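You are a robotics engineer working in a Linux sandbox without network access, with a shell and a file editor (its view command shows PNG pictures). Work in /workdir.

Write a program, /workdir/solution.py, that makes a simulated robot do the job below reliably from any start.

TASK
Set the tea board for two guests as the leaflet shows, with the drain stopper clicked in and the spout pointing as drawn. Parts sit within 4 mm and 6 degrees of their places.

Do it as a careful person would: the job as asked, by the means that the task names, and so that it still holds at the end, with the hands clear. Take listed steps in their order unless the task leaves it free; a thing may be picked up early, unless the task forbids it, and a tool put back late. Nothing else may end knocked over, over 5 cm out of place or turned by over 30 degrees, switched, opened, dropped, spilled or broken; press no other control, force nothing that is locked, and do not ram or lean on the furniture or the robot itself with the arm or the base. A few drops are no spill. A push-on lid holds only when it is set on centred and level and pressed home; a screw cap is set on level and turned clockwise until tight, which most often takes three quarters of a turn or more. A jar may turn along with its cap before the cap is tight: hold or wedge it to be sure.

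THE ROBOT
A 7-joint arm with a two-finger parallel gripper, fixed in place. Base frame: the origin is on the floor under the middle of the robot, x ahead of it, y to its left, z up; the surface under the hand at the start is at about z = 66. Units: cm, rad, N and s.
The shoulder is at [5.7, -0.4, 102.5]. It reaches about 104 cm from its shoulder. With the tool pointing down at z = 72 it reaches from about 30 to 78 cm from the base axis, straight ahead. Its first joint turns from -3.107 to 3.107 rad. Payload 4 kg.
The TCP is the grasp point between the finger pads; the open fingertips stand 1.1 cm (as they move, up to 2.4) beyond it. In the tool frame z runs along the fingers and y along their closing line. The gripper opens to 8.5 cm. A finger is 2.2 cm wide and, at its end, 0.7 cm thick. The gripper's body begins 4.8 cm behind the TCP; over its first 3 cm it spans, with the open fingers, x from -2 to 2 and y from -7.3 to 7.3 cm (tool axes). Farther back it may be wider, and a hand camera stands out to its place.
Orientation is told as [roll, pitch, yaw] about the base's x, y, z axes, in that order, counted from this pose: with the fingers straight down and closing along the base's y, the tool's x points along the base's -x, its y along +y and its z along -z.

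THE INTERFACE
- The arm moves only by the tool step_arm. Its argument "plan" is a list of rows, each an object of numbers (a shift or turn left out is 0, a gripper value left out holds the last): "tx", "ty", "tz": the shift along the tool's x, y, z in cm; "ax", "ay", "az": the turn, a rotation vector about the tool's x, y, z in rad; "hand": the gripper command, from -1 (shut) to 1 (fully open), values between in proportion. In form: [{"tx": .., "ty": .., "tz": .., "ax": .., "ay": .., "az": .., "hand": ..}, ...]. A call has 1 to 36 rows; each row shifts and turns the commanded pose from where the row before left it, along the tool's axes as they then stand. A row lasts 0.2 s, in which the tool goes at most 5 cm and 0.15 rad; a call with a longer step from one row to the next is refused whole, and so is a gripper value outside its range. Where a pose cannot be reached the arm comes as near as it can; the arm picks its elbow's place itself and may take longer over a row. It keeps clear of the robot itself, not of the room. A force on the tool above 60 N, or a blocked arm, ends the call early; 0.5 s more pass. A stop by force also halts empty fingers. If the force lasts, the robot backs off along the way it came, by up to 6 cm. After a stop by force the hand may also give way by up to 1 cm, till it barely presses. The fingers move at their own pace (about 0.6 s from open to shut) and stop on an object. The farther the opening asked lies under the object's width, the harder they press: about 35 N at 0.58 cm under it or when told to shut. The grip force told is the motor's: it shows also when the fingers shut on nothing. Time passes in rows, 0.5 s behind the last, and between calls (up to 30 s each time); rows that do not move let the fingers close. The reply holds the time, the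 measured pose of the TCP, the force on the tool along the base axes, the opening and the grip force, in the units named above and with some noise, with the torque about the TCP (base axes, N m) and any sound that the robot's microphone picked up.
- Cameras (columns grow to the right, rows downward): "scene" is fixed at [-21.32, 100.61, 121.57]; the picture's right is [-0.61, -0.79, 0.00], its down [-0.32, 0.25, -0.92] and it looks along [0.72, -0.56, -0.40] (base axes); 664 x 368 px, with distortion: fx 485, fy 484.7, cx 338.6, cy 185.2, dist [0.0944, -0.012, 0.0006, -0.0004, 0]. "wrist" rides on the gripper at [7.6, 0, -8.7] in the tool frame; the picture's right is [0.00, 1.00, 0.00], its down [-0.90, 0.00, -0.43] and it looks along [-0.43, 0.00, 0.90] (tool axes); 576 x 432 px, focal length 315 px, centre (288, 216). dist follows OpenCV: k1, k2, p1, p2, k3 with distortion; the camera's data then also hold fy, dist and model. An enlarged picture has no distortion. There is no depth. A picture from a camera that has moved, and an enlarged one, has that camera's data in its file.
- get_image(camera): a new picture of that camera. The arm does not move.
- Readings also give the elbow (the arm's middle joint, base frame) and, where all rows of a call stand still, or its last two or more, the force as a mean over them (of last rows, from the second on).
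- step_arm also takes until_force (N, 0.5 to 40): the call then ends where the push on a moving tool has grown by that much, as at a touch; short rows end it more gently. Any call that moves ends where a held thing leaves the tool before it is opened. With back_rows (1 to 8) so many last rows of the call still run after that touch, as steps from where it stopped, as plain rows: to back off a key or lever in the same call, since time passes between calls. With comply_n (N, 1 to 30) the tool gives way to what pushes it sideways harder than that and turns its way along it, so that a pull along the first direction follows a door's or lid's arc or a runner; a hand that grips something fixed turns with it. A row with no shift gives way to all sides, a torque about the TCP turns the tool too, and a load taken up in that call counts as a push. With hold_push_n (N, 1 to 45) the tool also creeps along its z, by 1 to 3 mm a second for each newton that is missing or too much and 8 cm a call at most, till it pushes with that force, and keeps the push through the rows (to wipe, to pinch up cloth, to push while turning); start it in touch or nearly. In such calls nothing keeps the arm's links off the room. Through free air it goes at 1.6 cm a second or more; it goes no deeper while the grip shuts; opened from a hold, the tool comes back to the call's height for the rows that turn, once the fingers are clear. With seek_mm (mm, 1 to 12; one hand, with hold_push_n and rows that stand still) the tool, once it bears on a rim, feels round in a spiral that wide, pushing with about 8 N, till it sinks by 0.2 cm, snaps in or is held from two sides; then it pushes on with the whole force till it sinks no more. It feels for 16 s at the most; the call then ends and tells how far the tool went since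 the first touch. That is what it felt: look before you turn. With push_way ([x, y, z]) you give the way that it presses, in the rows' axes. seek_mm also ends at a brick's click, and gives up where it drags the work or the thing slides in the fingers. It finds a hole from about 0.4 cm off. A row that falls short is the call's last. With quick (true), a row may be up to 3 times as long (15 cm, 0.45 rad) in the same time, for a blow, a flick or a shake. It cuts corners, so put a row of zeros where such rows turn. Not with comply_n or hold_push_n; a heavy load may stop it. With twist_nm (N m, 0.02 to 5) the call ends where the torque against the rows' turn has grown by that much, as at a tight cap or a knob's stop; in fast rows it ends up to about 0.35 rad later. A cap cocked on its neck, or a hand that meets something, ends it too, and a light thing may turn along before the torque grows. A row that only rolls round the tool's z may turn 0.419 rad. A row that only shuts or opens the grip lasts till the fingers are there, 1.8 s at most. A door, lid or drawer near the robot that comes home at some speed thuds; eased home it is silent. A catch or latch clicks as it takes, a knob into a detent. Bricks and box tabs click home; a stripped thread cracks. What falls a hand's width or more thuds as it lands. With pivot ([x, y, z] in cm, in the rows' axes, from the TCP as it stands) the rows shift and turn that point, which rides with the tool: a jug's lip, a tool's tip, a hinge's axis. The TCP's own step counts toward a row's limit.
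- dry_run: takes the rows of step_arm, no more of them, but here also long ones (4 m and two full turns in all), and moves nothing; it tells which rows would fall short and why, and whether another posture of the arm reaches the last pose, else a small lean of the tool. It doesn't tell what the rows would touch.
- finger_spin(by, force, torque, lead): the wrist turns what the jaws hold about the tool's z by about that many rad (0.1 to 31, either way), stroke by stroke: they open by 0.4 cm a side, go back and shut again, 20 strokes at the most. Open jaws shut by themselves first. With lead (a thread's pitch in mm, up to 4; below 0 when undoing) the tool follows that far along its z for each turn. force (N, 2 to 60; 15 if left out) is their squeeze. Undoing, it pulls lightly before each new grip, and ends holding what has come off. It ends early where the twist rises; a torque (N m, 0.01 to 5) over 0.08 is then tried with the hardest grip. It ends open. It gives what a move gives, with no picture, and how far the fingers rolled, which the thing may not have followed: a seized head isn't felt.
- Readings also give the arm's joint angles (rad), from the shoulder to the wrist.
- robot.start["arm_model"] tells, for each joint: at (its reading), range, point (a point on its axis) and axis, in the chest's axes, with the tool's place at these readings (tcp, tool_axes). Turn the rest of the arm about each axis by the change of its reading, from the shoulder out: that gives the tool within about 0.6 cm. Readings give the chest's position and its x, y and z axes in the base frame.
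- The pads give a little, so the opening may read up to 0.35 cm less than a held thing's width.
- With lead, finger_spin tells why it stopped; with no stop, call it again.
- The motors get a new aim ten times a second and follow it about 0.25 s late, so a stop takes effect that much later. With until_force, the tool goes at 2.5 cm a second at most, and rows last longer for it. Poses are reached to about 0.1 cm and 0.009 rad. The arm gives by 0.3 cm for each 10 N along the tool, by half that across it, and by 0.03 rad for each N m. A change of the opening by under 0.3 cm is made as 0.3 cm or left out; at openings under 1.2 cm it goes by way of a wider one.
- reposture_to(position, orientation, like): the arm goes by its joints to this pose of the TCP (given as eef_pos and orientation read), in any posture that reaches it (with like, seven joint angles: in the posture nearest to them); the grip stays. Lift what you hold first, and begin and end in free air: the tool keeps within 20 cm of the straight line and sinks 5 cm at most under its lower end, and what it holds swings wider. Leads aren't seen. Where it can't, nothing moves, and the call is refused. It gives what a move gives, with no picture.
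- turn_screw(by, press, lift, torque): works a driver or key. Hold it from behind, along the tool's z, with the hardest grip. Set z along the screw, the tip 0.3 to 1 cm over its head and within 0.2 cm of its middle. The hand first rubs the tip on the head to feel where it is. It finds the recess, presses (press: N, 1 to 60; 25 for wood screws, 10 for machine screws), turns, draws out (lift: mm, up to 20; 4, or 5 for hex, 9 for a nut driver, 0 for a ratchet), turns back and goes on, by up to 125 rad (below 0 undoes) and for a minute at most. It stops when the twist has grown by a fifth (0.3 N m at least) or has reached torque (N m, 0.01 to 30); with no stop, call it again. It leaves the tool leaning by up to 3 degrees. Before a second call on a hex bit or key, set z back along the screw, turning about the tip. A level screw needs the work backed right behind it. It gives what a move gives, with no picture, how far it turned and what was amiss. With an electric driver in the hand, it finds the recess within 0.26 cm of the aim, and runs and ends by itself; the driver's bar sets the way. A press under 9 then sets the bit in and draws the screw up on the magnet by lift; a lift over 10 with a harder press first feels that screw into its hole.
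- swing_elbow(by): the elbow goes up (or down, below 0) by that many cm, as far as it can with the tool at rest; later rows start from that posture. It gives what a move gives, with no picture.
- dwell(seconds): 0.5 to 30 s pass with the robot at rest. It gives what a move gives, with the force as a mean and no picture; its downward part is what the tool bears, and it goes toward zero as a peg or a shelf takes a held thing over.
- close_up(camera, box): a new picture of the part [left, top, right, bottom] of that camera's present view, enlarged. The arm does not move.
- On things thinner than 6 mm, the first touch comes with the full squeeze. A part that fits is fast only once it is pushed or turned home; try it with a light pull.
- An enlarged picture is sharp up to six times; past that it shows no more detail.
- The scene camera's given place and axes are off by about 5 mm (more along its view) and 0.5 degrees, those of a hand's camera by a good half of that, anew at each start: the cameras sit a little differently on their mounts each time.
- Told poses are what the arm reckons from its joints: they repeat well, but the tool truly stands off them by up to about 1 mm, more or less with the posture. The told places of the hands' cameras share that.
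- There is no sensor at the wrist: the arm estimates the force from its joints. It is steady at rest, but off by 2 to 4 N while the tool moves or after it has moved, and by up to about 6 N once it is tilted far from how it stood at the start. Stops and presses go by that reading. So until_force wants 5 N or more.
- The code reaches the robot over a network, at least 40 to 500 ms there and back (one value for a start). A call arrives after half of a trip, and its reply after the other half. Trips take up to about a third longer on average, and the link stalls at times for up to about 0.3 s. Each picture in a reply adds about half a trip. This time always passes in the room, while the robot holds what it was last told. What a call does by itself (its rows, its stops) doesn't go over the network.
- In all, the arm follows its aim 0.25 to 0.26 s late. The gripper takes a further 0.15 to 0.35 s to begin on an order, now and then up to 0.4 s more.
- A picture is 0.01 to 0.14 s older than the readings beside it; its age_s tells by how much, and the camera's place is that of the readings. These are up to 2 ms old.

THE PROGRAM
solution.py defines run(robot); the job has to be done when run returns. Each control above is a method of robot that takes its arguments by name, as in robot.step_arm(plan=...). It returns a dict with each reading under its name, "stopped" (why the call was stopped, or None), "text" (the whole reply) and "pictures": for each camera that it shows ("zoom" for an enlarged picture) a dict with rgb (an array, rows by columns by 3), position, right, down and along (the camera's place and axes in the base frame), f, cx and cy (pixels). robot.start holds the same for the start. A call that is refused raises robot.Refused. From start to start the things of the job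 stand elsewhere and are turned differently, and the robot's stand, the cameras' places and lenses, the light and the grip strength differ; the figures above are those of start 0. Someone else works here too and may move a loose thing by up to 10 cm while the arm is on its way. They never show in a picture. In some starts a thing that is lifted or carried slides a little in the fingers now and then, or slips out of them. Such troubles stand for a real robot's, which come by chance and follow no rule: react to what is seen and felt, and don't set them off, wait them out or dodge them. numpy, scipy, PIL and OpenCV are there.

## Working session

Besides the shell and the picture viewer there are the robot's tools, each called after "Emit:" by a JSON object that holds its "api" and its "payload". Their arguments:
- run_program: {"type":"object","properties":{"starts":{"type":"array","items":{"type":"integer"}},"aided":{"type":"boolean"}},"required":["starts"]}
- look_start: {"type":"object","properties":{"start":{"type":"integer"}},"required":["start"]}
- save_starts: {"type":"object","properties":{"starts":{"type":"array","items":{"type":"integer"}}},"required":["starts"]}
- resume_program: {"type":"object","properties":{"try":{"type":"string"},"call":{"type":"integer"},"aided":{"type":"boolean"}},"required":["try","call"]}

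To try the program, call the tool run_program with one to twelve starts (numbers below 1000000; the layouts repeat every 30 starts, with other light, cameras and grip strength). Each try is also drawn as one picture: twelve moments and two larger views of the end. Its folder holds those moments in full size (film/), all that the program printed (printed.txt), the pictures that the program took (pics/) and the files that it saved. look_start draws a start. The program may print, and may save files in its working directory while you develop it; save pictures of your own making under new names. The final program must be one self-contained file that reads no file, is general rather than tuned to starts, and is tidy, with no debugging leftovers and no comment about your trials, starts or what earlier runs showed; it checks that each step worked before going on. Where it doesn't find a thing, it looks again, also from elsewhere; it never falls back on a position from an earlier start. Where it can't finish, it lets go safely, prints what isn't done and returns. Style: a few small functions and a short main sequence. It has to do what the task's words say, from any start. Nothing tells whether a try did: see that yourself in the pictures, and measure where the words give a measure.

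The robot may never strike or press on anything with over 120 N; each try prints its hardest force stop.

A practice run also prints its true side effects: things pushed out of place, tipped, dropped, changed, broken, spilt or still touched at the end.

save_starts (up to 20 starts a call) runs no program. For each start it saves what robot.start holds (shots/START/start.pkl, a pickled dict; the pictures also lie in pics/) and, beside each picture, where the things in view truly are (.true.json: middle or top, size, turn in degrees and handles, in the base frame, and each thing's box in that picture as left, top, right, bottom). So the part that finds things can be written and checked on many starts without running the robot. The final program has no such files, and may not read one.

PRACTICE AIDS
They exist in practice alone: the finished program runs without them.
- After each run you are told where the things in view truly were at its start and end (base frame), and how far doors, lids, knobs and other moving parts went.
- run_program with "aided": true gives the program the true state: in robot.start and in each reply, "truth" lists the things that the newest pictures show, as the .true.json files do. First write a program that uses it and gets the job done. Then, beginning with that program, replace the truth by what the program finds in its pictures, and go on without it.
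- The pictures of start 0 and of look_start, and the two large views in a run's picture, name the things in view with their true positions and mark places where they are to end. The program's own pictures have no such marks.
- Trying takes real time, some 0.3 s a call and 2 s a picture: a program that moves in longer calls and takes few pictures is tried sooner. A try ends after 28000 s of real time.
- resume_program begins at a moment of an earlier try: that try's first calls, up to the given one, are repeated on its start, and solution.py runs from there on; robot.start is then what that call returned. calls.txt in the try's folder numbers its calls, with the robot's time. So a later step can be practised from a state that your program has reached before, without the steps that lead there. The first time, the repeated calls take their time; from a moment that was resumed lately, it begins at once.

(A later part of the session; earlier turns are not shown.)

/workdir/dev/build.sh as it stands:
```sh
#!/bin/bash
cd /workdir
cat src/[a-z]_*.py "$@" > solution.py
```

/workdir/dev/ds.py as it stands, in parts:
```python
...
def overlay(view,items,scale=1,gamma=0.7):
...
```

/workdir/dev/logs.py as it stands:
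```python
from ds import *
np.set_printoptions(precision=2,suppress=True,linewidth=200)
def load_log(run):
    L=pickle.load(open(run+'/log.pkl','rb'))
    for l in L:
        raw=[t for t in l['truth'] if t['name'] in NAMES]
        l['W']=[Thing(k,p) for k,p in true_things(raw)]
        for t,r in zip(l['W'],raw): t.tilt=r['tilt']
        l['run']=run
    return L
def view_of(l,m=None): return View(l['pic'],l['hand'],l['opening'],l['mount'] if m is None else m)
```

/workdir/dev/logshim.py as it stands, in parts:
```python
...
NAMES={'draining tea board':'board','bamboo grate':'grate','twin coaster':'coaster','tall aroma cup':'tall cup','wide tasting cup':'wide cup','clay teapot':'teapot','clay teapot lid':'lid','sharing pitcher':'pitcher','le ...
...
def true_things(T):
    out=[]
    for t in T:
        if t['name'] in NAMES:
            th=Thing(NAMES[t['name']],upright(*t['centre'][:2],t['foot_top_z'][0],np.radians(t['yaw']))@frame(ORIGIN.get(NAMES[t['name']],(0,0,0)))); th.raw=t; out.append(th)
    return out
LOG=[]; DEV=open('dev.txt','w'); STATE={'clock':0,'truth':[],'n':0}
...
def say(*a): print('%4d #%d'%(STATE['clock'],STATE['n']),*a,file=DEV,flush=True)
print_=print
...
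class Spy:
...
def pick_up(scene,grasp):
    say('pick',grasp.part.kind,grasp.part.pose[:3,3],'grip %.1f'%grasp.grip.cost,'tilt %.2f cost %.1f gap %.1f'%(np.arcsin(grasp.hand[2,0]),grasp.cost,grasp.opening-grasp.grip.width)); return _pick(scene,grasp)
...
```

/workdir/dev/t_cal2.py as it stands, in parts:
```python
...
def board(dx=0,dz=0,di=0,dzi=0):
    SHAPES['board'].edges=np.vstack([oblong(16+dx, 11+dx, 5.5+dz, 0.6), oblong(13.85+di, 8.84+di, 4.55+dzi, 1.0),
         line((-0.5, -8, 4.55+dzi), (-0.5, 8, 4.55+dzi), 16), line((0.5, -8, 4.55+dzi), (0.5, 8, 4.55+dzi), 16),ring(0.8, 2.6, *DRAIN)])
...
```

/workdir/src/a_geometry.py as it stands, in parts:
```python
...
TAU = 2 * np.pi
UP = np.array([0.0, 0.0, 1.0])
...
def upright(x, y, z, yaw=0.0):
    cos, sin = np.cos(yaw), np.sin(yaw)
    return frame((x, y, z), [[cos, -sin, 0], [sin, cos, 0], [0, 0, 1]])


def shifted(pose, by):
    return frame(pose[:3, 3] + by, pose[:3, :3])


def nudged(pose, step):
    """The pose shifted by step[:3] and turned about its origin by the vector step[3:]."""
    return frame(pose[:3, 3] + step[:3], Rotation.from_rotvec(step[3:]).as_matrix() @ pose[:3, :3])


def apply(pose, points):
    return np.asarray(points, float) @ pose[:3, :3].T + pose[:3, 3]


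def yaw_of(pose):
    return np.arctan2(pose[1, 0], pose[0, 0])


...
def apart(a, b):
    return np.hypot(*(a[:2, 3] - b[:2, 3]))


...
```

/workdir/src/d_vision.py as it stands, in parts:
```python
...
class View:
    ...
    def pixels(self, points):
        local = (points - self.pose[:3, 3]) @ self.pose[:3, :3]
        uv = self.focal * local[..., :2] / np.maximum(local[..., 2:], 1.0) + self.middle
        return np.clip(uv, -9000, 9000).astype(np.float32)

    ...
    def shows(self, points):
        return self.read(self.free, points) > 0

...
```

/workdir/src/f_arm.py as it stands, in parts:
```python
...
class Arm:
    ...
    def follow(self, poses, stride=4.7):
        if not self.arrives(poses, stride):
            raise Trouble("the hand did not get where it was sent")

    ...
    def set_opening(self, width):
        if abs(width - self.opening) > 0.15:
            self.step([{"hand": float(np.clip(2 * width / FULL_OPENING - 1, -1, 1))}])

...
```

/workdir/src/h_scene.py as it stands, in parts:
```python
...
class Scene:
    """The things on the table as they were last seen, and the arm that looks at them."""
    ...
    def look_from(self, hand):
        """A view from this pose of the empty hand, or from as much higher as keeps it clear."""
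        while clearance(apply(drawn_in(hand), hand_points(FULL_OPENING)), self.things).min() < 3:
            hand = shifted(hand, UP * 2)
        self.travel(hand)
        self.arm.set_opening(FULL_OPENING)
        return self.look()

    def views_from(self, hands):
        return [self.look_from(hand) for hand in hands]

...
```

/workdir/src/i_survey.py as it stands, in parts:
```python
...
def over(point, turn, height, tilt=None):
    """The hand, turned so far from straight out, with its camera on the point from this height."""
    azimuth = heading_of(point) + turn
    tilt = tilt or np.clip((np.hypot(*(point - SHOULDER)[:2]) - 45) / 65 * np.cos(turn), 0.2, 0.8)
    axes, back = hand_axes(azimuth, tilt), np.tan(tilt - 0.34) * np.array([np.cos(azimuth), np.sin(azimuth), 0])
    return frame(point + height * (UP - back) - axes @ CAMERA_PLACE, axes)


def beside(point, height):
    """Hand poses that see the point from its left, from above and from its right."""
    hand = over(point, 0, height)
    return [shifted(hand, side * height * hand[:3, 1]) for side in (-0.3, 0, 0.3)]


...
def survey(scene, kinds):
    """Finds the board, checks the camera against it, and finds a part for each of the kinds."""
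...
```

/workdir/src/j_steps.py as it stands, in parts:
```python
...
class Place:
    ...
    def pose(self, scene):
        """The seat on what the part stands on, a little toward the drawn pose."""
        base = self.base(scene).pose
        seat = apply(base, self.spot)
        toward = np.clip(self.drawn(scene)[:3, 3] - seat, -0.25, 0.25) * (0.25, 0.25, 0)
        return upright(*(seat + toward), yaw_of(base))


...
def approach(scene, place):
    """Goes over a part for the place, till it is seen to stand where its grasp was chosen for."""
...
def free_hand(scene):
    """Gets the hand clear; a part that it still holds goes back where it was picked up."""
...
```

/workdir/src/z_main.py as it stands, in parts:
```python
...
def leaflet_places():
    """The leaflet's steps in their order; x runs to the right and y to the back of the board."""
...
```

View /workdir/m.png

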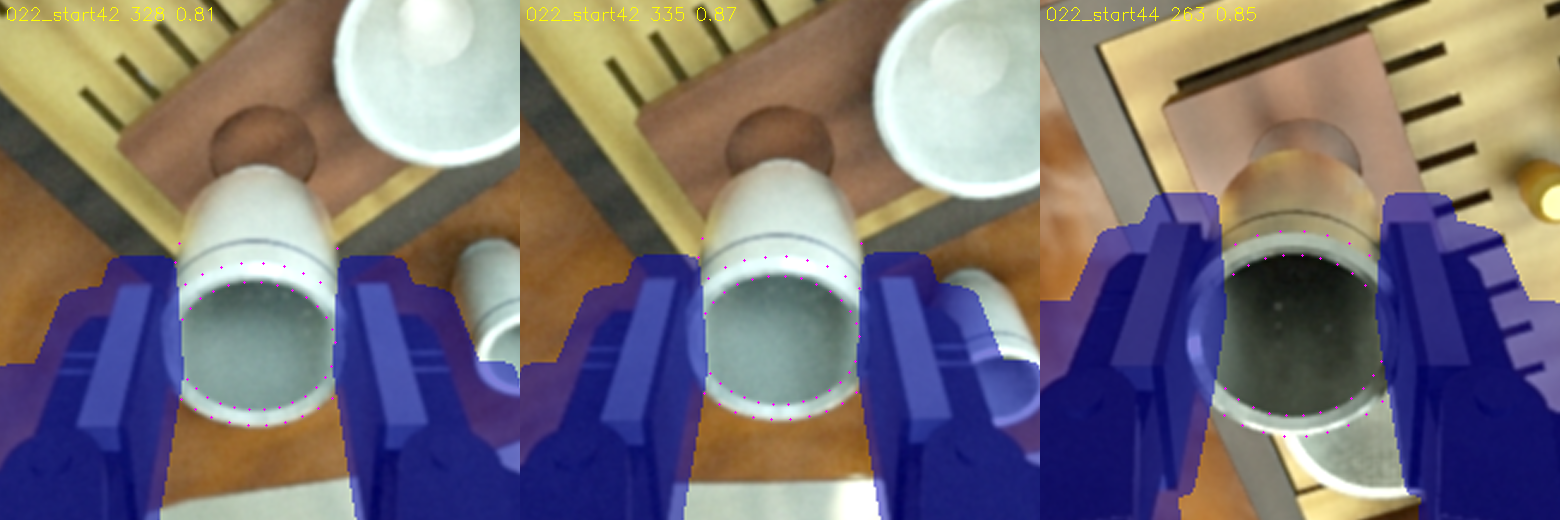

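```bash
cd /workdir && cp -r src /tmp/src_022 && cat > dev/exp_drop.py <<'E'


# ---- experiment: how do dropped parts come to rest
def run(robot):
    spy=Spy(robot); scene, places = Scene(Arm(spy)), leaflet_places()
    rng=np.random.default_rng(int(robot.start['eef_pos'][0]*100+robot.start['eef_pos'][1]*1000)%99991)
    try:
      survey(scene, [place.kind for place in places]); arm=scene.arm; out=[]
      for part in [t for t in scene.things if t.kind in ('stopper','pitcher','tall cup','wide cup','sieve','lid','teapot','tortoise')]:
        res=[]
        for k in range(3):
          try:
            place=Place(part.kind,apply(np.linalg.inv(scene.board.pose),part.pose[:3,3]),part=part)
            grasp,_=approach(scene,place); pick_up(scene,grasp); p0=grasp.origin
            h=rng.uniform(6,12); a=rng.uniform(0,TAU); t=rng.uniform(0.03,0.12)*(1+1.5*k)
            arm.follow([nudged(shifted(p0,UP*h),np.r_[0,0,0,t*np.cos(a),t*np.sin(a),0])@grasp.hand],2.3)
            arm.grasp=None; arm.set_opening(min(8.5,arm.opening+1.5)); spy.dwell(seconds=3); part.pose=p0
            scene.look_from(over(p0[:3,3],0,30))
            T=min([t for t in true_things(STATE['truth']) if t.kind==part.kind],key=lambda t:apart(t.pose,p0))
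            res.append('h%d t%d->%d d%.1f'%(h,np.degrees(t),T.raw['tilt'],apart(T.pose,p0))); part.pose=upright(*T.pose[:2,3],66,yaw_of(T.pose))
            if T.raw['tilt']>8:
                say('LYING',T.raw); c=np.r_[T.pose[:2,3],66]
                scene.views_from(beside(c,32)); scene.views_from([over(c,tn,17,0.3) for tn in (-1.2,0.,1.2)]); break
          except Trouble as e:
            res.append(str(e)[-22:]); 
            with suppress(Trouble): free_hand(scene)
            break
        out.append('%s: %s'%(part.kind,', '.join(res)))
      print_(' | '.join(out))
    finally: pickle.dump(LOG,open('log.pkl','wb'))
E
dev/build.sh dev/logshim.py dev/exp_drop.py
```

```text
(no output)
```

Emit:
{"api": "run_program", "payload": {"starts": [62,63,65,68], "aided": true}}

```text
start 62: the program ran to its end; ended at 739 s after 483 calls; force stops 0; side effects: none; picture: runs/023_start62/film.png
truly, at the start (base frame, cm): draining tea board middle [55.5, 32.0, 68.7], turned -90.0 degrees; bamboo grate middle [54.5, 61.3, 67.4], turned -53.0 degrees; twin coaster middle [59.8, 8.3, 66.6], turned -93.0 degrees; tall aroma cup middle [40.7, 21.4, 68.6], turned -55.0 degrees; wide tasting cup middle [39.6, 28.5, 67.5], turned 160.0 degrees; bamboo grate middle [74.6, -14.8, 67.4], turned -94.0 degrees; twin coaster middle [73.9, 6.7, 66.6], turned -178.0 degrees; tall aroma cup middle [39.3, 37.5, 68.6], turned 78.0 degrees; wide tasting cup middle [38.9, 13.7, 67.5], turned 132.0 degrees; clay teapot middle [50.9, 8.3, 68.5], turned -82.0 degrees; clay teapot lid middle [42.1, 4.1, 67.4], turned -123.0 degrees; sharing pitcher middle [55.2, -3.8, 69.3], turned -84.0 degrees; leaf sieve middle [45.7, -4.7, 67.3], turned -165.0 degrees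; clay tortoise middle [54.2, -13.5, 67.3], turned -92.0 degrees; drain stopper middle [62.1, -0.2, 66.9], turned 84.0 degrees
truly, at the end (base frame, cm): draining tea board middle [55.5, 32.0, 68.7], turned -90.0 degrees; bamboo grate middle [54.5, 61.3, 67.4], turned -53.0 degrees; twin coaster middle [59.7, 8.3, 66.6], turned -93.0 degrees; tall aroma cup middle [35.5, 22.6, 67.6], turned -96.0 degrees; wide tasting cup middle [39.7, 27.5, 67.5], turned 156.0 degrees; bamboo grate middle [74.6, -14.8, 67.4], turned -94.0 degrees; twin coaster middle [73.9, 6.7, 66.6], turned -178.0 degrees; tall aroma cup middle [39.0, 32.6, 67.6], turned -164.0 degrees; wide tasting cup middle [38.9, 13.7, 67.5], turned 132.0 degrees; clay teapot middle [50.9, 8.3, 68.5], turned -82.0 degrees; clay teapot lid middle [42.3, 4.5, 67.4], turned -127.0 degrees; sharing pitcher middle [61.7, -1.1, 68.8], turned -76.0 degrees; leaf sieve middle [45.7, -4.7, 67.3], turned -165.0 degrees; clay tortoise middle [54.2, -13.5, 67.3], turned -92.0 degrees; drain stopper middle [65.8, -3.1, 66.9], turned -55.0 degrees
stopper: h7 t2->180 d2.9 | tall cup: h9 t5->89 d4.8 | tall cup: h11 t5->89 d5.4 | pitcher: h7 t6->83 d7.0 | lid: h9 t3->0 d0.5, tall cup was not found | teapot:  pitcher was not found | wide cup: tall cup was not found | wide cup: tall cup was not found | tortoise:  pitcher was not found | sieve: tall cup was not found

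start 63: the program ran to its end; ended at 739 s after 444 calls; force stops 0; side effects: gf plug on the floor; picture: runs/023_start63/film.png
truly, at the start (base frame, cm): draining tea board middle [55.5, 37.0, 68.7], turned -90.0 degrees; bamboo grate middle [52.5, 68.9, 67.4], turned -100.0 degrees; twin coaster middle [61.1, 13.7, 66.6], turned -87.0 degrees; tall aroma cup middle [38.9, 52.9, 68.6], turned -117.0 degrees; wide tasting cup middle [39.2, 35.4, 67.5], turned -3.0 degrees; bamboo grate middle [74.0, -8.5, 67.4], turned -90.0 degrees; twin coaster middle [73.4, 14.2, 66.6], turned -9.0 degrees; tall aroma cup middle [37.6, 42.6, 68.6], turned -53.0 degrees; wide tasting cup middle [39.9, 24.4, 67.5], turned -101.0 degrees; clay teapot middle [52.3, 11.7, 68.5], turned -89.0 degrees; clay teapot lid middle [67.9, 3.3, 67.4], turned -143.0 degrees; sharing pitcher middle [59.3, -0.3, 69.3], turned -87.0 degrees; leaf sieve middle [48.4, 0.6, 67.3], turned 22.0 degrees; clay tortoise middle [75.6, 2.4, 67.3], turned -81.0 degrees; drain stopper middle [42.3, 16.6, 66.9], turned -149.0 degrees
truly, at the end (base frame, cm): draining tea board middle [55.5, 37.0, 68.7], turned -90.0 degrees; bamboo grate middle [52.5, 68.9, 67.4], turned -100.0 degrees; twin coaster middle [61.1, 13.7, 66.6], turned -87.0 degrees; tall aroma cup middle [41.6, 46.8, 67.6], turned -146.0 degrees; wide tasting cup middle [39.1, 35.5, 67.5], turned -13.0 degrees; bamboo grate middle [74.0, -8.5, 67.4], turned -90.0 degrees; twin coaster middle [73.4, 14.2, 66.6], turned -9.0 degrees; tall aroma cup middle [35.6, 46.9, 67.6], turned -149.0 degrees; wide tasting cup middle [39.9, 24.4, 67.5], turned -101.0 degrees; clay teapot middle [52.3, 11.7, 68.5], turned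 -89.0 degrees; clay teapot lid middle [67.2, 3.4, 67.4], turned -132.0 degrees; sharing pitcher middle [58.9, -0.2, 69.3], turned -75.0 degrees; leaf sieve middle [48.4, 0.6, 67.3], turned 22.0 degrees; clay tortoise middle [76.5, 5.3, 67.3], turned -32.0 degrees
stopper: h11 t3->0 d35.5, ripped where it stands | tall cup: h9 t5->89 d6.7 | tall cup: h7 t6->0 d1.2, h8 t8->89 d5.2 | pitcher: h8 t4->0 d0.1, ped out of the fingers | wide cup: h7 t2->0 d0.1, tall cup was not found | wide cup: tall cup was not found | lid: h8 t4->0 d0.6, tall cup was not found | teapot: tall cup was not found | tortoise: h11 t2->0 d2.0, h9 t11->0 d1.3, h10 t10->0 d3.7 | sieve: tall cup was not found

start 65: the program ran to its end; ended at 708 s after 403 calls; force stops 0; side effects: gf plug on the floor; picture: runs/023_start65/film.png
truly, at the start (base frame, cm): draining tea board middle [55.5, 27.0, 68.7], turned -90.0 degrees; bamboo grate middle [56.0, 55.1, 67.4], turned -81.0 degrees; twin coaster middle [60.5, 2.5, 66.6], turned -90.0 degrees; tall aroma cup middle [41.5, 57.0, 68.6], turned -14.0 degrees; wide tasting cup middle [37.4, 26.4, 67.5], turned 149.0 degrees; bamboo grate middle [77.0, -14.6, 67.4], turned 58.0 degrees; twin coaster middle [74.1, 3.3, 66.6], turned 12.0 degrees; tall aroma cup middle [40.5, 40.0, 68.6], turned -91.0 degrees; wide tasting cup middle [36.7, 18.3, 67.5], turned -89.0 degrees; clay teapot middle [49.7, 2.4, 68.5], turned -81.0 degrees; clay teapot lid middle [41.7, 4.0, 67.4], turned -10.0 degrees; sharing pitcher middle [59.0, -8.0, 69.3], turned -91.0 degrees; leaf sieve middle [45.4, -8.3, 67.3], turned -2.0 degrees; clay tortoise middle [53.4, -15.2, 67.3], turned -86.0 degrees; drain stopper middle [40.5, 9.6, 66.9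], turned 102.0 degrees
truly, at the end (base frame, cm): draining tea board middle [55.5, 27.0, 68.7], turned -90.0 degrees; bamboo grate middle [56.0, 55.1, 67.4], turned -81.0 degrees; twin coaster middle [60.5, 2.5, 66.6], turned -90.0 degrees; tall aroma cup middle [42.4, 62.1, 67.6], turned 24.0 degrees; wide tasting cup middle [37.4, 26.4, 67.5], turned 149.0 degrees; bamboo grate middle [77.1, -14.6, 67.4], turned 58.0 degrees; twin coaster middle [74.1, 3.3, 66.6], turned 12.0 degrees; tall aroma cup middle [41.1, 39.1, 68.6], turned -102.0 degrees; wide tasting cup middle [36.7, 18.3, 67.5], turned -89.0 degrees; clay teapot middle [49.7, 2.4, 68.5], turned -81.0 degrees; clay teapot lid middle [41.8, 3.7, 67.4], turned -7.0 degrees; sharing pitcher middle [65.3, -18.9, 69.8], turned 140.0 degrees; leaf sieve middle [53.4, -3.7, 67.3], turned -115.0 degrees; clay tortoise middle [52.4, -15.9, 67.3], turned -92.0 degrees
stopper: h6 t4->180 d10.4,  get where it was sent | tall cup: h10 t2->0 d0.2, h10 t12->0 d0.9, h6 t20->0 d1.0 | tall cup: h8 t5->89 d5.4 | lid:  stopper was not found | pitcher: h10 t5->168 d12.6 | wide cup:  stopper was not found | tortoise: h6 t4->0 d0.1, h8 t13->0 d0.7, h8 t20->0 d0.5 | wide cup:  stopper was not found | teapot:  stopper was not found | sieve: h7 t5->0 d0.2, h9 t10->180 d9.6

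start 68: the program ran to its end; ended at 666 s after 394 calls; force stops 0; side effects: gf strainer on the floor; picture: runs/023_start68/film.png
truly, at the start (base frame, cm): draining tea board middle [60.5, 37.0, 68.7], turned -90.0 degrees; bamboo grate middle [57.5, 67.0, 67.4], turned 152.0 degrees; twin coaster middle [87.9, 10.8, 66.6], turned 45.0 degrees; tall aroma cup middle [41.9, 48.0, 68.6], turned -102.0 degrees; wide tasting cup middle [45.0, 18.4, 67.5], turned 84.0 degrees; bamboo grate middle [82.8, -6.5, 67.4], turned -91.0 degrees; twin coaster middle [74.7, 10.4, 66.6], turned -103.0 degrees; tall aroma cup middle [41.5, 39.8, 68.6], turned -180.0 degrees; wide tasting cup middle [43.6, 32.7, 67.5], turned -57.0 degrees; clay teapot middle [63.0, 11.2, 68.5], turned 7.0 degrees; clay teapot lid middle [52.7, 16.0, 67.4], turned -107.0 degrees; sharing pitcher middle [61.3, 0.4, 69.3], turned -82.0 degrees; leaf sieve middle [53.7, 0.1, 67.3], turned -90.0 degrees; clay tortoise middle [64.9, -7.9, 67.3], turned -122.0 degrees; drain stopper middle [61.6, 17.8, 66.9], turned -160.0 degrees
truly, at the end (base frame, cm): draining tea board middle [60.5, 37.0, 68.7], turned -90.0 degrees; bamboo grate middle [57.5, 67.0, 67.4], turned 152.0 degrees; twin coaster middle [87.9, 10.8, 66.6], turned 45.0 degrees; tall aroma cup middle [37.4, 51.6, 67.6], turned -128.0 degrees; wide tasting cup middle [45.0, 18.4, 67.5], turned 84.0 degrees; bamboo grate middle [82.8, -6.5, 67.4], turned -91.0 degrees; twin coaster middle [74.7, 10.4, 66.6], turned -103.0 degrees; tall aroma cup middle [36.4, 36.3, 67.6], turned 131.0 degrees; wide tasting cup middle [43.6, 32.7, 67.5], turned -57.0 degrees; clay teapot middle [63.0, 11.2, 68.5],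 turned 7.0 degrees; clay teapot lid middle [52.7, 16.0, 67.4], turned -107.0 degrees; sharing pitcher middle [59.0, -7.8, 68.7], turned 143.0 degrees; clay tortoise middle [65.0, -7.9, 67.3], turned -125.0 degrees
stopper: h10 t5->180 d8.0 | tall cup: h7 t3->0 d0.1, h11 t8->89 d5.8 | pitcher: h6 t3->0 d0.3, h10 t12->85 d8.4 | tall cup: h6 t1->0 d0.1, h9 t16->89 d6.1 | wide cup: tall cup was not found | wide cup: he sieve was not found | teapot:  pitcher was not found | lid: he sieve was not found | sieve: ve is not where it was | tortoise:  pitcher was not found
```

```bash
cd /workdir && export OMP_NUM_THREADS=1 && grep -h LYING runs/023_start6[25]/dev.txt | cut -c1-190 && cat > dev/t_lying.py <<'E'
from logs import *
ims=[]
for a in sys.argv[1:]:
    run,k,i=a.split(':'); L=load_log('runs/'+run); c=[]
    for l in L:
        v=None
        for t in l['truth']:
            if NAMES.get(t['name'])==k and t['tilt']>20:
                v=v or view_of(l); d=np.linalg.norm(v.pose[:3,3]-t['centre'])
                if v.shows(np.array([t['centre']]))[0]: c.append((d,l['n'],v,t))
    c.sort(key=lambda x:x[:2]); d,n,v,t=c[int(i)]
    s=min(8,170/(v.focal*4/d)); im=overlay(v,[],s); u=(v.pixels(np.array([t['centre']]))[0]*s).astype(int); im=cv2.copyMakeBorder(im,400,400,400,400,0); r=200
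    ims.append(im[u[1]+400-r:u[1]+400+r,u[0]+400-r:u[0]+400+r].copy()); cv2.putText(ims[-1],'%s %d d%d t%d'%(run,n,d,t['tilt']),(5,20),0,.6,(255,255,0))
while len(ims)%4: ims.append(0*ims[0])
cv2.imwrite('m.png',np.vstack([np.hstack(ims[i:i+4]) for i in range(0,len(ims),4)])[...,::-1])
E
python3 dev/t_lying.py "023_start62:tall cup:0" "023_start68:tall cup:1" 023_start62:pitcher:0 023_start68:pitcher:1 023_start62:stopper:0 022_start45:stopper:1 023_start65:sieve:0 023_start65:pitcher:0
```

```text
 105 #44 LYING {'name': 'drain stopper', 'centre': [63.5, -2.8, 66.9], 'size': [2.4, 2.4, 1.9], 'yaw': -40.0, 'tilt': 180, 'foot_top_z': [66.0, 67.9]}
 140 #70 LYING {'name': 'tall aroma cup', 'centre': [39.0, 32.6, 67.6], 'size': [3.4, 3.2, 5.2], 'yaw': -164.0, 'tilt': 89, 'foot_top_z': [65.4, 69.7]}
 188 #104 LYING {'name': 'tall aroma cup', 'centre': [35.5, 22.6, 67.6], 'size': [3.4, 3.2, 5.2], 'yaw': -96.0, 'tilt': 89, 'foot_top_z': [65.4, 69.7]}
 233 #133 LYING {'name': 'sharing pitcher', 'centre': [61.7, -1.1, 68.8], 'size': [5.6, 5.6, 6.6], 'yaw': -76.0, 'tilt': 83, 'foot_top_z': [64.6, 73.0]}
 110 #44 LYING {'name': 'drain stopper', 'centre': [30.4, 6.9, 0.9], 'size': [2.4, 2.4, 1.9], 'yaw': 53.0, 'tilt': 180, 'foot_top_z': [0.0, 1.9]}
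 232 #111 LYING {'name': 'tall aroma cup', 'centre': [42.4, 62.1, 67.6], 'size': [3.4, 3.2, 5.2], 'yaw': 24.0, 'tilt': 89, 'foot_top_z': [65.9, 69.2]}
 346 #180 LYING {'name': 'sharing pitcher', 'centre': [65.3, -18.9, 69.8], 'size': [5.6, 5.6, 6.6], 'yaw': 140.0, 'tilt': 168, 'foot_top_z': [65.9, 73.7]}
 692 #391 LYING {'name': 'leaf sieve', 'centre': [53.4, -3.7, 67.3], 'size': [5.7, 5.7, 2.7], 'yaw': -115.0, 'tilt': 180, 'foot_top_z': [66.0, 68.7]}
```

View /workdir/m.png

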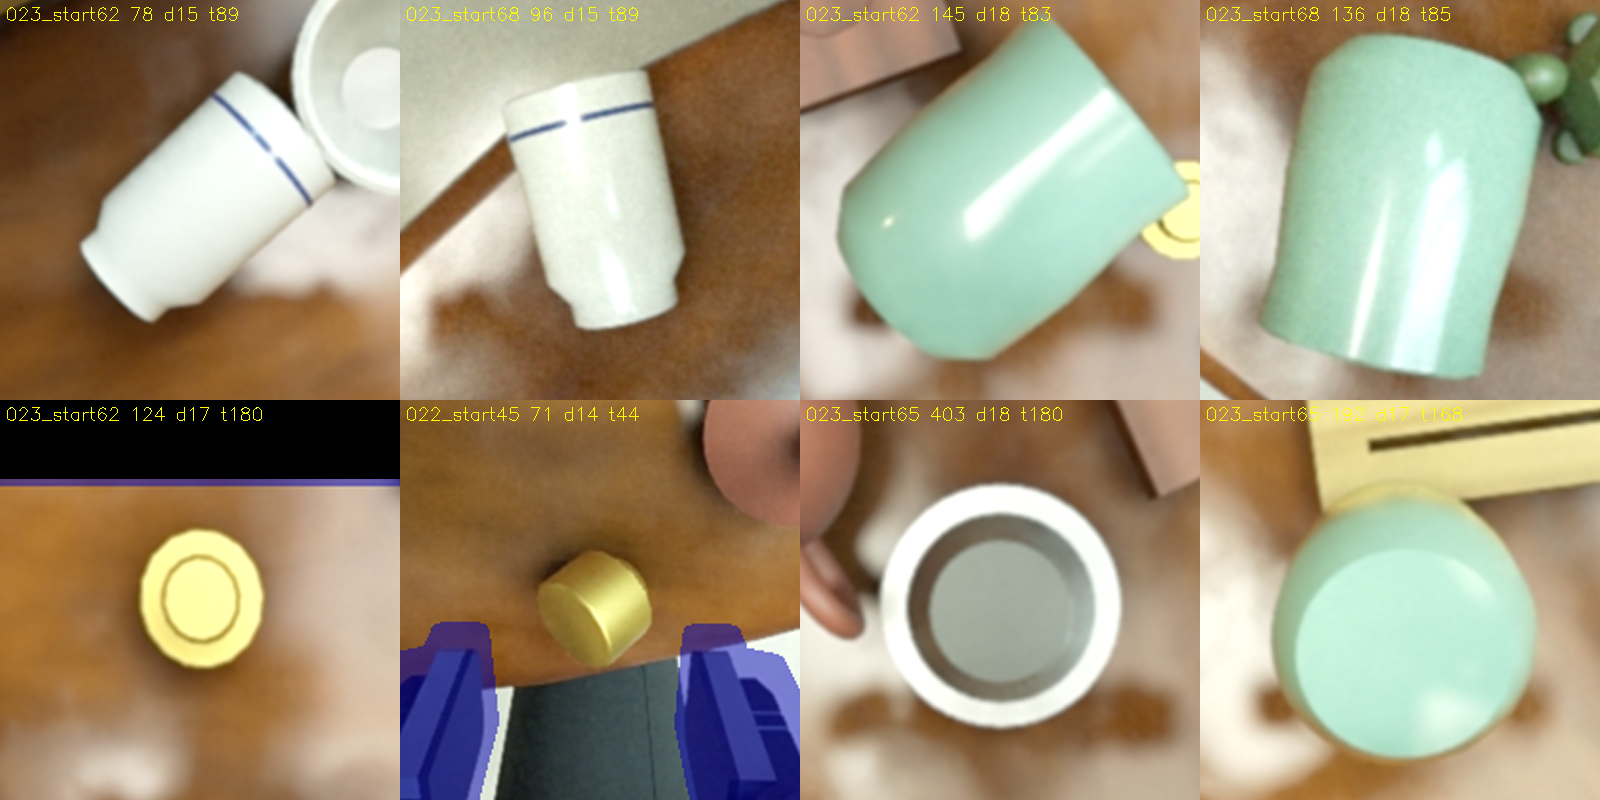

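```bash
cd /workdir && wc -l src/* && cat src/a_geometry.py src/b_shapes.py src/c_hand.py
```

```text
   84 src/a_geometry.py
  180 src/b_shapes.py
   39 src/c_hand.py
  252 src/d_vision.py
   55 src/e_find.py
  168 src/f_arm.py
   72 src/g_grasp.py
   91 src/h_scene.py
  102 src/i_survey.py
  264 src/j_steps.py
   58 src/z_main.py
 1365 total
"""Sets the tea board for two guests as its leaflet shows.

Every thing has an edge model that is fitted to pictures of the wrist camera. Each part is
looked at, gripped, measured in the hand, set down and looked at again. Units: cm, rad, N.
"""
from contextlib import suppress
from dataclasses import dataclass
from itertools import product

import cv2
import numpy as np
from scipy.ndimage import gaussian_filter1d, maximum_filter
from scipy.optimize import least_squares
from scipy.spatial.transform import Rotation

TAU = 2 * np.pi
UP = np.array([0.0, 0.0, 1.0])
TABLE_Z = 66.0


class Trouble(Exception):
    """A step did not work out."""


class Lost(Trouble):
    """A thing is not where it was taken to be."""

    def __init__(self, thing, how):
        super().__init__(f"the {thing.kind} {how}")
        self.thing = thing


# ---------------------------------------------------------------- poses (4 x 4 matrices)

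def frame(position=(0, 0, 0), axes=np.eye(3)):
    pose = np.eye(4)
    pose[:3, :3], pose[:3, 3] = axes, position
    return pose


def upright(x, y, z, yaw=0.0):
    cos, sin = np.cos(yaw), np.sin(yaw)
    return frame((x, y, z), [[cos, -sin, 0], [sin, cos, 0], [0, 0, 1]])


def shifted(pose, by):
    return frame(pose[:3, 3] + by, pose[:3, :3])


def nudged(pose, step):
    """The pose shifted by step[:3] and turned about its origin by the vector step[3:]."""
    return frame(pose[:3, 3] + step[:3], Rotation.from_rotvec(step[3:]).as_matrix() @ pose[:3, :3])


def apply(pose, points):
    return np.asarray(points, float) @ pose[:3, :3].T + pose[:3, 3]


def yaw_of(pose):
    return np.arctan2(pose[1, 0], pose[0, 0])


def turned_toward(pose, other, period):
    """The pose, turned by the multiple of the period that brings its yaw nearest to the other's."""
    turn = yaw_of(pose) - yaw_of(other)
    return pose @ upright(0, 0, 0, wrap(turn, period or 1e-6) - turn)


def lean_of(pose):
    return np.arccos(min(1.0, pose[2, 2]))


def apart(a, b):
    return np.hypot(*(a[:2, 3] - b[:2, 3]))


def wrap(angle, period=TAU):
    return (angle + period / 2) % period - period / 2


def unit(vectors):
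    return vectors / (np.linalg.norm(vectors, axis=-1, keepdims=True) + 1e-9)


# ---------------------------------------------------------------- shapes
# An edge is a row of point, tangent, offset and facing. The offset carries the point from the
# core of a rounded body out to its outline. The edge shows only from where the upward part of
# its outward normal lies between the two numbers of facing. A solid is a rounded box standing
# on the thing's base: middle x, y, half sizes x, y, corner radius, top.

def ring(radius, z, x=0.0, y=0.0, count=32, offset=0.0):
    a = np.arange(count) * TAU / count
    cos, sin, one = np.cos(a), np.sin(a), np.ones(count)
    return np.c_[x + radius * cos, y + radius * sin, z * one, -sin, cos, np.outer(one, (0, offset, -1, 1))]


def facing(edges, low, high):
    return np.c_[edges[:, :7], np.tile((low, high), (len(edges), 1))]


def barrel(profile, count):
    """The outline of a convex turned body, from the radii and heights of its rings."""
    bounds = np.r_[-1, -unit(np.diff(profile, axis=0))[:, 0], 1]
    return np.vstack([facing(ring(*corner, count=count), *bounds[k:k + 2]) for k, corner in enumerate(profile)])


def line(start, end, count, offset=0.0):
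    start, end = np.array(start, float), np.array(end, float)
    share = (np.arange(count)[:, None] + 0.5) / count
    tail = np.tile([*unit(end - start), offset, -1, 1], (count, 1))
    return np.hstack([start + share * (end - start), tail])


def rod(start, end, radius, count):
    return np.vstack([line(start, end, count, radius), line(start, end, count, -radius)])


def outline(corners, z, spacing):
    sides = zip(corners, corners[1:] + corners[:1])
    return np.vstack([line((*a, z), (*b, z), max(1, round(np.hypot(*np.subtract(a, b)) / spacing)))
                      for a, b in sides])


def oblong(x, y, z, spacing):
    return outline([(-x, -y), (x, -y), (x, y), (-x, y)], z, spacing)


def hexagon(x, y, z):
    return outline([(0, -y), (x, -y / 2), (x, y / 2), (0, y), (-x, y / 2), (-x, -y / 2)], z, 0.35)


def grate_slots():
    edges = []
    for x in 1.4 * np.arange(-4, 5):
        for side in (-1, 1):
            edges += [line((x + dx, side * 1.35, 1.03), (x + dx, side * 8.05, 1.03), 3) for dx in (-0.15, 0.15)]
            edges += [line((x - 0.1, side * y, 1.03), (x + 0.1, side * y, 1.03), 1) for y in (1.35, 8.05)]
    return np.vstack(edges)


def sheet(x, up):
    """A point of the leaflet's leaning sheet, from the middle of its lower edge."""
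    return x, 0.454 * up, 0.891 * up


@dataclass
class Grip:
    width: float            # between the pads
    height: float           # of the gripped spot above the part's base
    lowest: float           # that a fingertip may come above the part's base
    turn: float = None      # of the hand on the part, also reversed; None is any
    max_tilt: float = 0.7
    y: float = 0.0          # of the gripped spot
    cost: float = 0.0
    sway: float = 0.2       # how far the part may lean in the fingers


@dataclass
class Shape:
    edges: list
    period: float           # of its yaw symmetry; 0 is round
    colour: str
    spots: np.ndarray       # where that colour shows
    solids: list
    grips: list = ()
    least: float = 0.4      # support of its edges from which it counts as seen

    def __post_init__(self):
        self.edges = np.vstack(self.edges)
        self.spots = self.spots[:, :3]
        self.solids = np.array(self.solids, float)
        self.radius = np.hypot(self.edges[:, 0], self.edges[:, 1]).max()
        self.height = self.solids[:, 5].max()
        self.rise = 0.06 if self.grips else 0.5     # doubt of its level; large till the camera is checked


DRAIN = (7.5, 3.0)
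SHAPES = {
    "board": Shape(
        [oblong(16, 11, 5.5, 0.6), oblong(13.85, 8.84, 4.55, 1.0),
         line((-0.5, -8, 4.55), (-0.5, 8, 4.55), 16), line((0.5, -8, 4.55), (0.5, 8, 4.55), 16),
         ring(0.8, 2.6, *DRAIN)],
        TAU, "black", np.vstack([oblong(15.3, 10.3, 5.5, 4), ring(0.25, 2.2, *DRAIN, count=6)]),
        [(0, 9.9, 16, 1.1, 0, 5.5), (0, -9.9, 16, 1.1, 0, 5.5), (14.9, 0, 1.1, 11, 0, 5.5),
         (-14.9, 0, 1.1, 11, 0, 5.5), (0, 0, 0.5, 9, 0, 4.6), (0, 0, 16, 11, 0, 2.1)], least=0.55),
    "leaflet": Shape(
        [line(sheet(-21, up), sheet(21, up), 30) for up in (0.2, 1.1, 9.7, 18.4, 29.7)]
        + [line(sheet(x, 1), sheet(x, 27), 20) for x in (-21, -6.7, 6.7, 21)],
        TAU, "white", np.vstack([line(sheet(x, 1), sheet(x, 26), 12) for x in (-19.7, 19.7)]
                                + [line(sheet(-20, 1.6), sheet(20, 1.6), 12)]),
        [(0, 9.7 + k * 0.75, 21, 9.7 - k * 0.75, 0, 2.95 * (k + 1)) for k in range(9)], least=0.27),
    "stopper": Shape(
        [ring(1.16, 1.91, count=40), rod((0, 0, 0.6), (0, 0, 1.7), 1.18, 3)],
        0, "yellow", ring(0.6, 1.9, count=8), [(0, 0, 0, 0, 1.2, 1.9)], [Grip(2.37, 1.35, 0.65)]),
    "grate": Shape(
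        [oblong(7.27, 9.52, 1.03, 0.5), grate_slots()],
        np.pi, "yellow", oblong(6.6, 8.8, 0.9, 2), [(0, 0, 7.25, 9.5, 0, 0.9), (0, 0, 0, 0, 0.7, 2.8)],
        [Grip(1.38, 2.1, 1.15, max_tilt=0.97)], least=0.62),
    "teapot": Shape(
        [ring(1.87, 5.1), barrel([(2.15, 0), (2.81, 1.25), (2.99, 2.5), (2.81, 3.75), (2.12, 5.1)], 40),
         rod((-4, 0, 2.85), (-5, 0, 4.7), 0.43, 14), rod((3.1, 0, 4.14), (4.36, 0, 4.31), 0.3, 10),
         rod((4.36, 0, 4.31), (5, 0, 2.9), 0.3, 6), rod((5, 0, 2.9), (4.05, 0, 1.58), 0.3, 4)],
        TAU, "red", ring(2.45, 4.2, count=16),
        [(0, 0, 0, 0, 3.0, 5.0), (-4, 0, 1.2, 0, 0.45, 5.1), (4, 0, 1.0, 0, 0.35, 4.6)],
        [Grip(6.0, 2.5, 1.4)]),
    "lid": Shape(
        [barrel([(2.24, 0.78), (2.25, 0.93)], 48), ring(0.44, 2.72, count=12, offset=0.18)],
        0, "red", ring(1.5, 1.3, count=12), [(0, 0, 0, 0, 2.25, 1.2), (0, 0, 0, 0, 1.3, 1.55), (0, 0, 0, 0, 0.65, 2.9)],
        [Grip(1.3, 2.35, 1.7, sway=0.025)]),
    "pitcher": Shape(
        [ring(2.71, 6.65, count=40), ring(2.37, 6.65, count=40), rod((0, 0, 1), (0, 0, 3.5), 2.78, 5)],
        0, "green", ring(2.35, 6.6, count=16), [(0, 0, 0, 0, 2.8, 6.6)], [Grip(5.5, 4.6, 3.4)]),
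    "sieve": Shape(
        [ring(2.83, 2.75, count=40), ring(2.57, 2.75, count=24), ring(2.0, 1.76), ring(1.41, 0.25, count=16)],
        0, "white", ring(2.0, 2.7, count=16), [(0, 0, 0, 0, 2.82, 2.7)], [Grip(5.6, 2.25, 1.7)]),
    "tortoise": Shape(
        [facing(hexagon(1.72, 2.29, 0.75), -1, 0.1), facing(hexagon(1.64, 2.19, 1.47), -1, 0.55),
         hexagon(1.13, 1.51, 2.28), hexagon(0.44, 0.57, 2.59), ring(0.07, 1.51, 0, -2.92, 20, 0.52)],
        TAU, "green", np.vstack([ring(1.0, 2.1, count=10), ring(0.2, 1.7, 0, -2.9, 6)]),
        [(0, 0, 0.8, 1.2, 0.9, 2.5), (0, -2.85, 0, 0.2, 0.6, 1.9)],
        [Grip(3.4, 1.2, 0.5, np.pi / 2), Grip(5.8, 1.3, 0.3, 0.0, y=-0.65, cost=5)]),
    "coaster": Shape(
        [oblong(5.46, 2.68, 1.36, 0.45), ring(1.41, 1.32, -2.7), ring(1.41, 1.32, 2.7)],
        np.pi, "wood", oblong(4.9, 2.1, 1.3, 1.5), [(0, 0, 5.5, 2.7, 0, 1.3)],
        [Grip(5.4, 0.9, 0.25, 0.0), Grip(5.4, 1.1, 0.65, 0.0, max_tilt=0.3, cost=4)]),
    "tall cup": Shape(
        [ring(1.73, 5.27), ring(1.36, 5.27), rod((0, 0, 1.5), (0, 0, 4.5), 1.66, 4)],
        0, "white", ring(1.4, 5.2, count=16), [(0, 0, 0, 0, 1.67, 5.2)], [Grip(3.3, 4.0, 2.9)]),
    "wide cup": Shape(
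        [ring(2.53, 3.06, count=40), ring(2.18, 3.06, count=40), ring(0.95, 0.65, count=8)],
        0, "white", ring(1.9, 3.1, count=16), [(0, 0, 0, 0, 2.5, 3.1)], [Grip(4.95, 2.5, 1.6)]),
}


@dataclass(eq=False)
class Thing:
    kind: str
    pose: np.ndarray
    base: "Thing" = None    # that it was set on

    def __post_init__(self):
        self.shape = SHAPES[self.kind]

    def points(self):
        """Points on its edges and under them on its base."""
        edges = self.shape.edges[::3, :3]
        return apply(self.pose, np.vstack([edges, edges * (1, 1, 0)]))


def clearance(points, things, floating=False):
    """From each point to the nearest thing; things that are not floating reach down to the floor."""
    least = np.full(points.shape[:-1], 99.0)
    for thing in things:
        x, y, z = np.moveaxis((points - thing.pose[:3, 3]) @ thing.pose[:3, :3], -1, 0)
        for mid_x, mid_y, half_x, half_y, radius, top in thing.shape.solids:
            beside = box_distance(abs(x - mid_x) - half_x, abs(y - mid_y) - half_y) - radius
            least = np.minimum(least, box_distance(beside, np.maximum(z - top, -z) if floating else z - top))
    return least


def box_distance(a, b):
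    return np.hypot(np.maximum(a, 0), np.maximum(b, 0)) + np.minimum(np.maximum(a, b), 0)


# ---------------------------------------------------------------- the hand's body

CAMERA_PLACE = np.array([7.6, 0.0, -8.7])
FULL_OPENING = 8.5
RELEASE_GAP = 1.0


def fingertip(opening):
    """How far the fingertips stand beyond the TCP; the fingers swing on parallel links."""
    return np.sqrt(5.75 ** 2 - (opening / 2 - 0.57) ** 2) - 3.25


def finger_blocks(opening):
    """Convex blocks of both fingers: x range and the corners of the section in y, z."""
    y, z = opening / 2, fingertip(opening)
    knuckle = (6.2 + 0.085 * opening, -6.4 - 0.28 * opening)
    blocks = [((-1.1, 1.1), [(y, z), (y + 0.75, z), (y + 0.75, z - 3.8), (y, z - 3.8)]),
              ((-0.9, 0.9), [(y + 0.7, z - 0.5), (y + 1.45, z - 0.8), (y + 1.45, z - 4), (y + 0.7, z - 4)]),
              ((-1.95, 1.95), [(y + 0.2, z - 4), (y + 1.4, z - 4), (2.2, -7.8), (0.7, -7.8)]),
              ((-1.35, 1.35), [(y + 1.2, z - 4.2), (y + 3.1, z - 4.6), knuckle, (3.5, -9)])]
    return [(xs, np.array(corners) * (side, 1)) for xs, corners in blocks for side in (-1, 1)]


def block_points(xs, corners, spacing):
    rim = np.vstack([corners, outline([tuple(c) for c in corners], 0, spacing)[:, :2]])
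    return np.vstack([np.c_[np.full(len(rim), x), rim]
                      for x in np.linspace(*xs, 1 + int(np.ceil((xs[1] - xs[0]) / spacing)))])


def hand_points(opening):
    """Points on the fingers, the gripper's body, the wrist and the cameras, in the tool frame."""
    boxes = [((-2, 2), 3.2, -4.8, -7), ((6.3, 10.3), 1.7, -6.9, -11), ((-5.7, -3.7), 1.7, -6.8, -11.5),
             ((4, 7.9), 4.7, -12, -15.5)]
    points = [block_points(xs, corners, 1.2) for xs, corners in finger_blocks(opening)]
    points += [block_points(xs, [(-y, a), (y, a), (y, b), (-y, b)], 2.5) for xs, y, a, b in boxes]
    points += [ring(4.0 if z > -13 else 4.8, z, count=12)[:, :3] for z in np.arange(-7.5, -36, -3.5)]
    return np.vstack(points)
```

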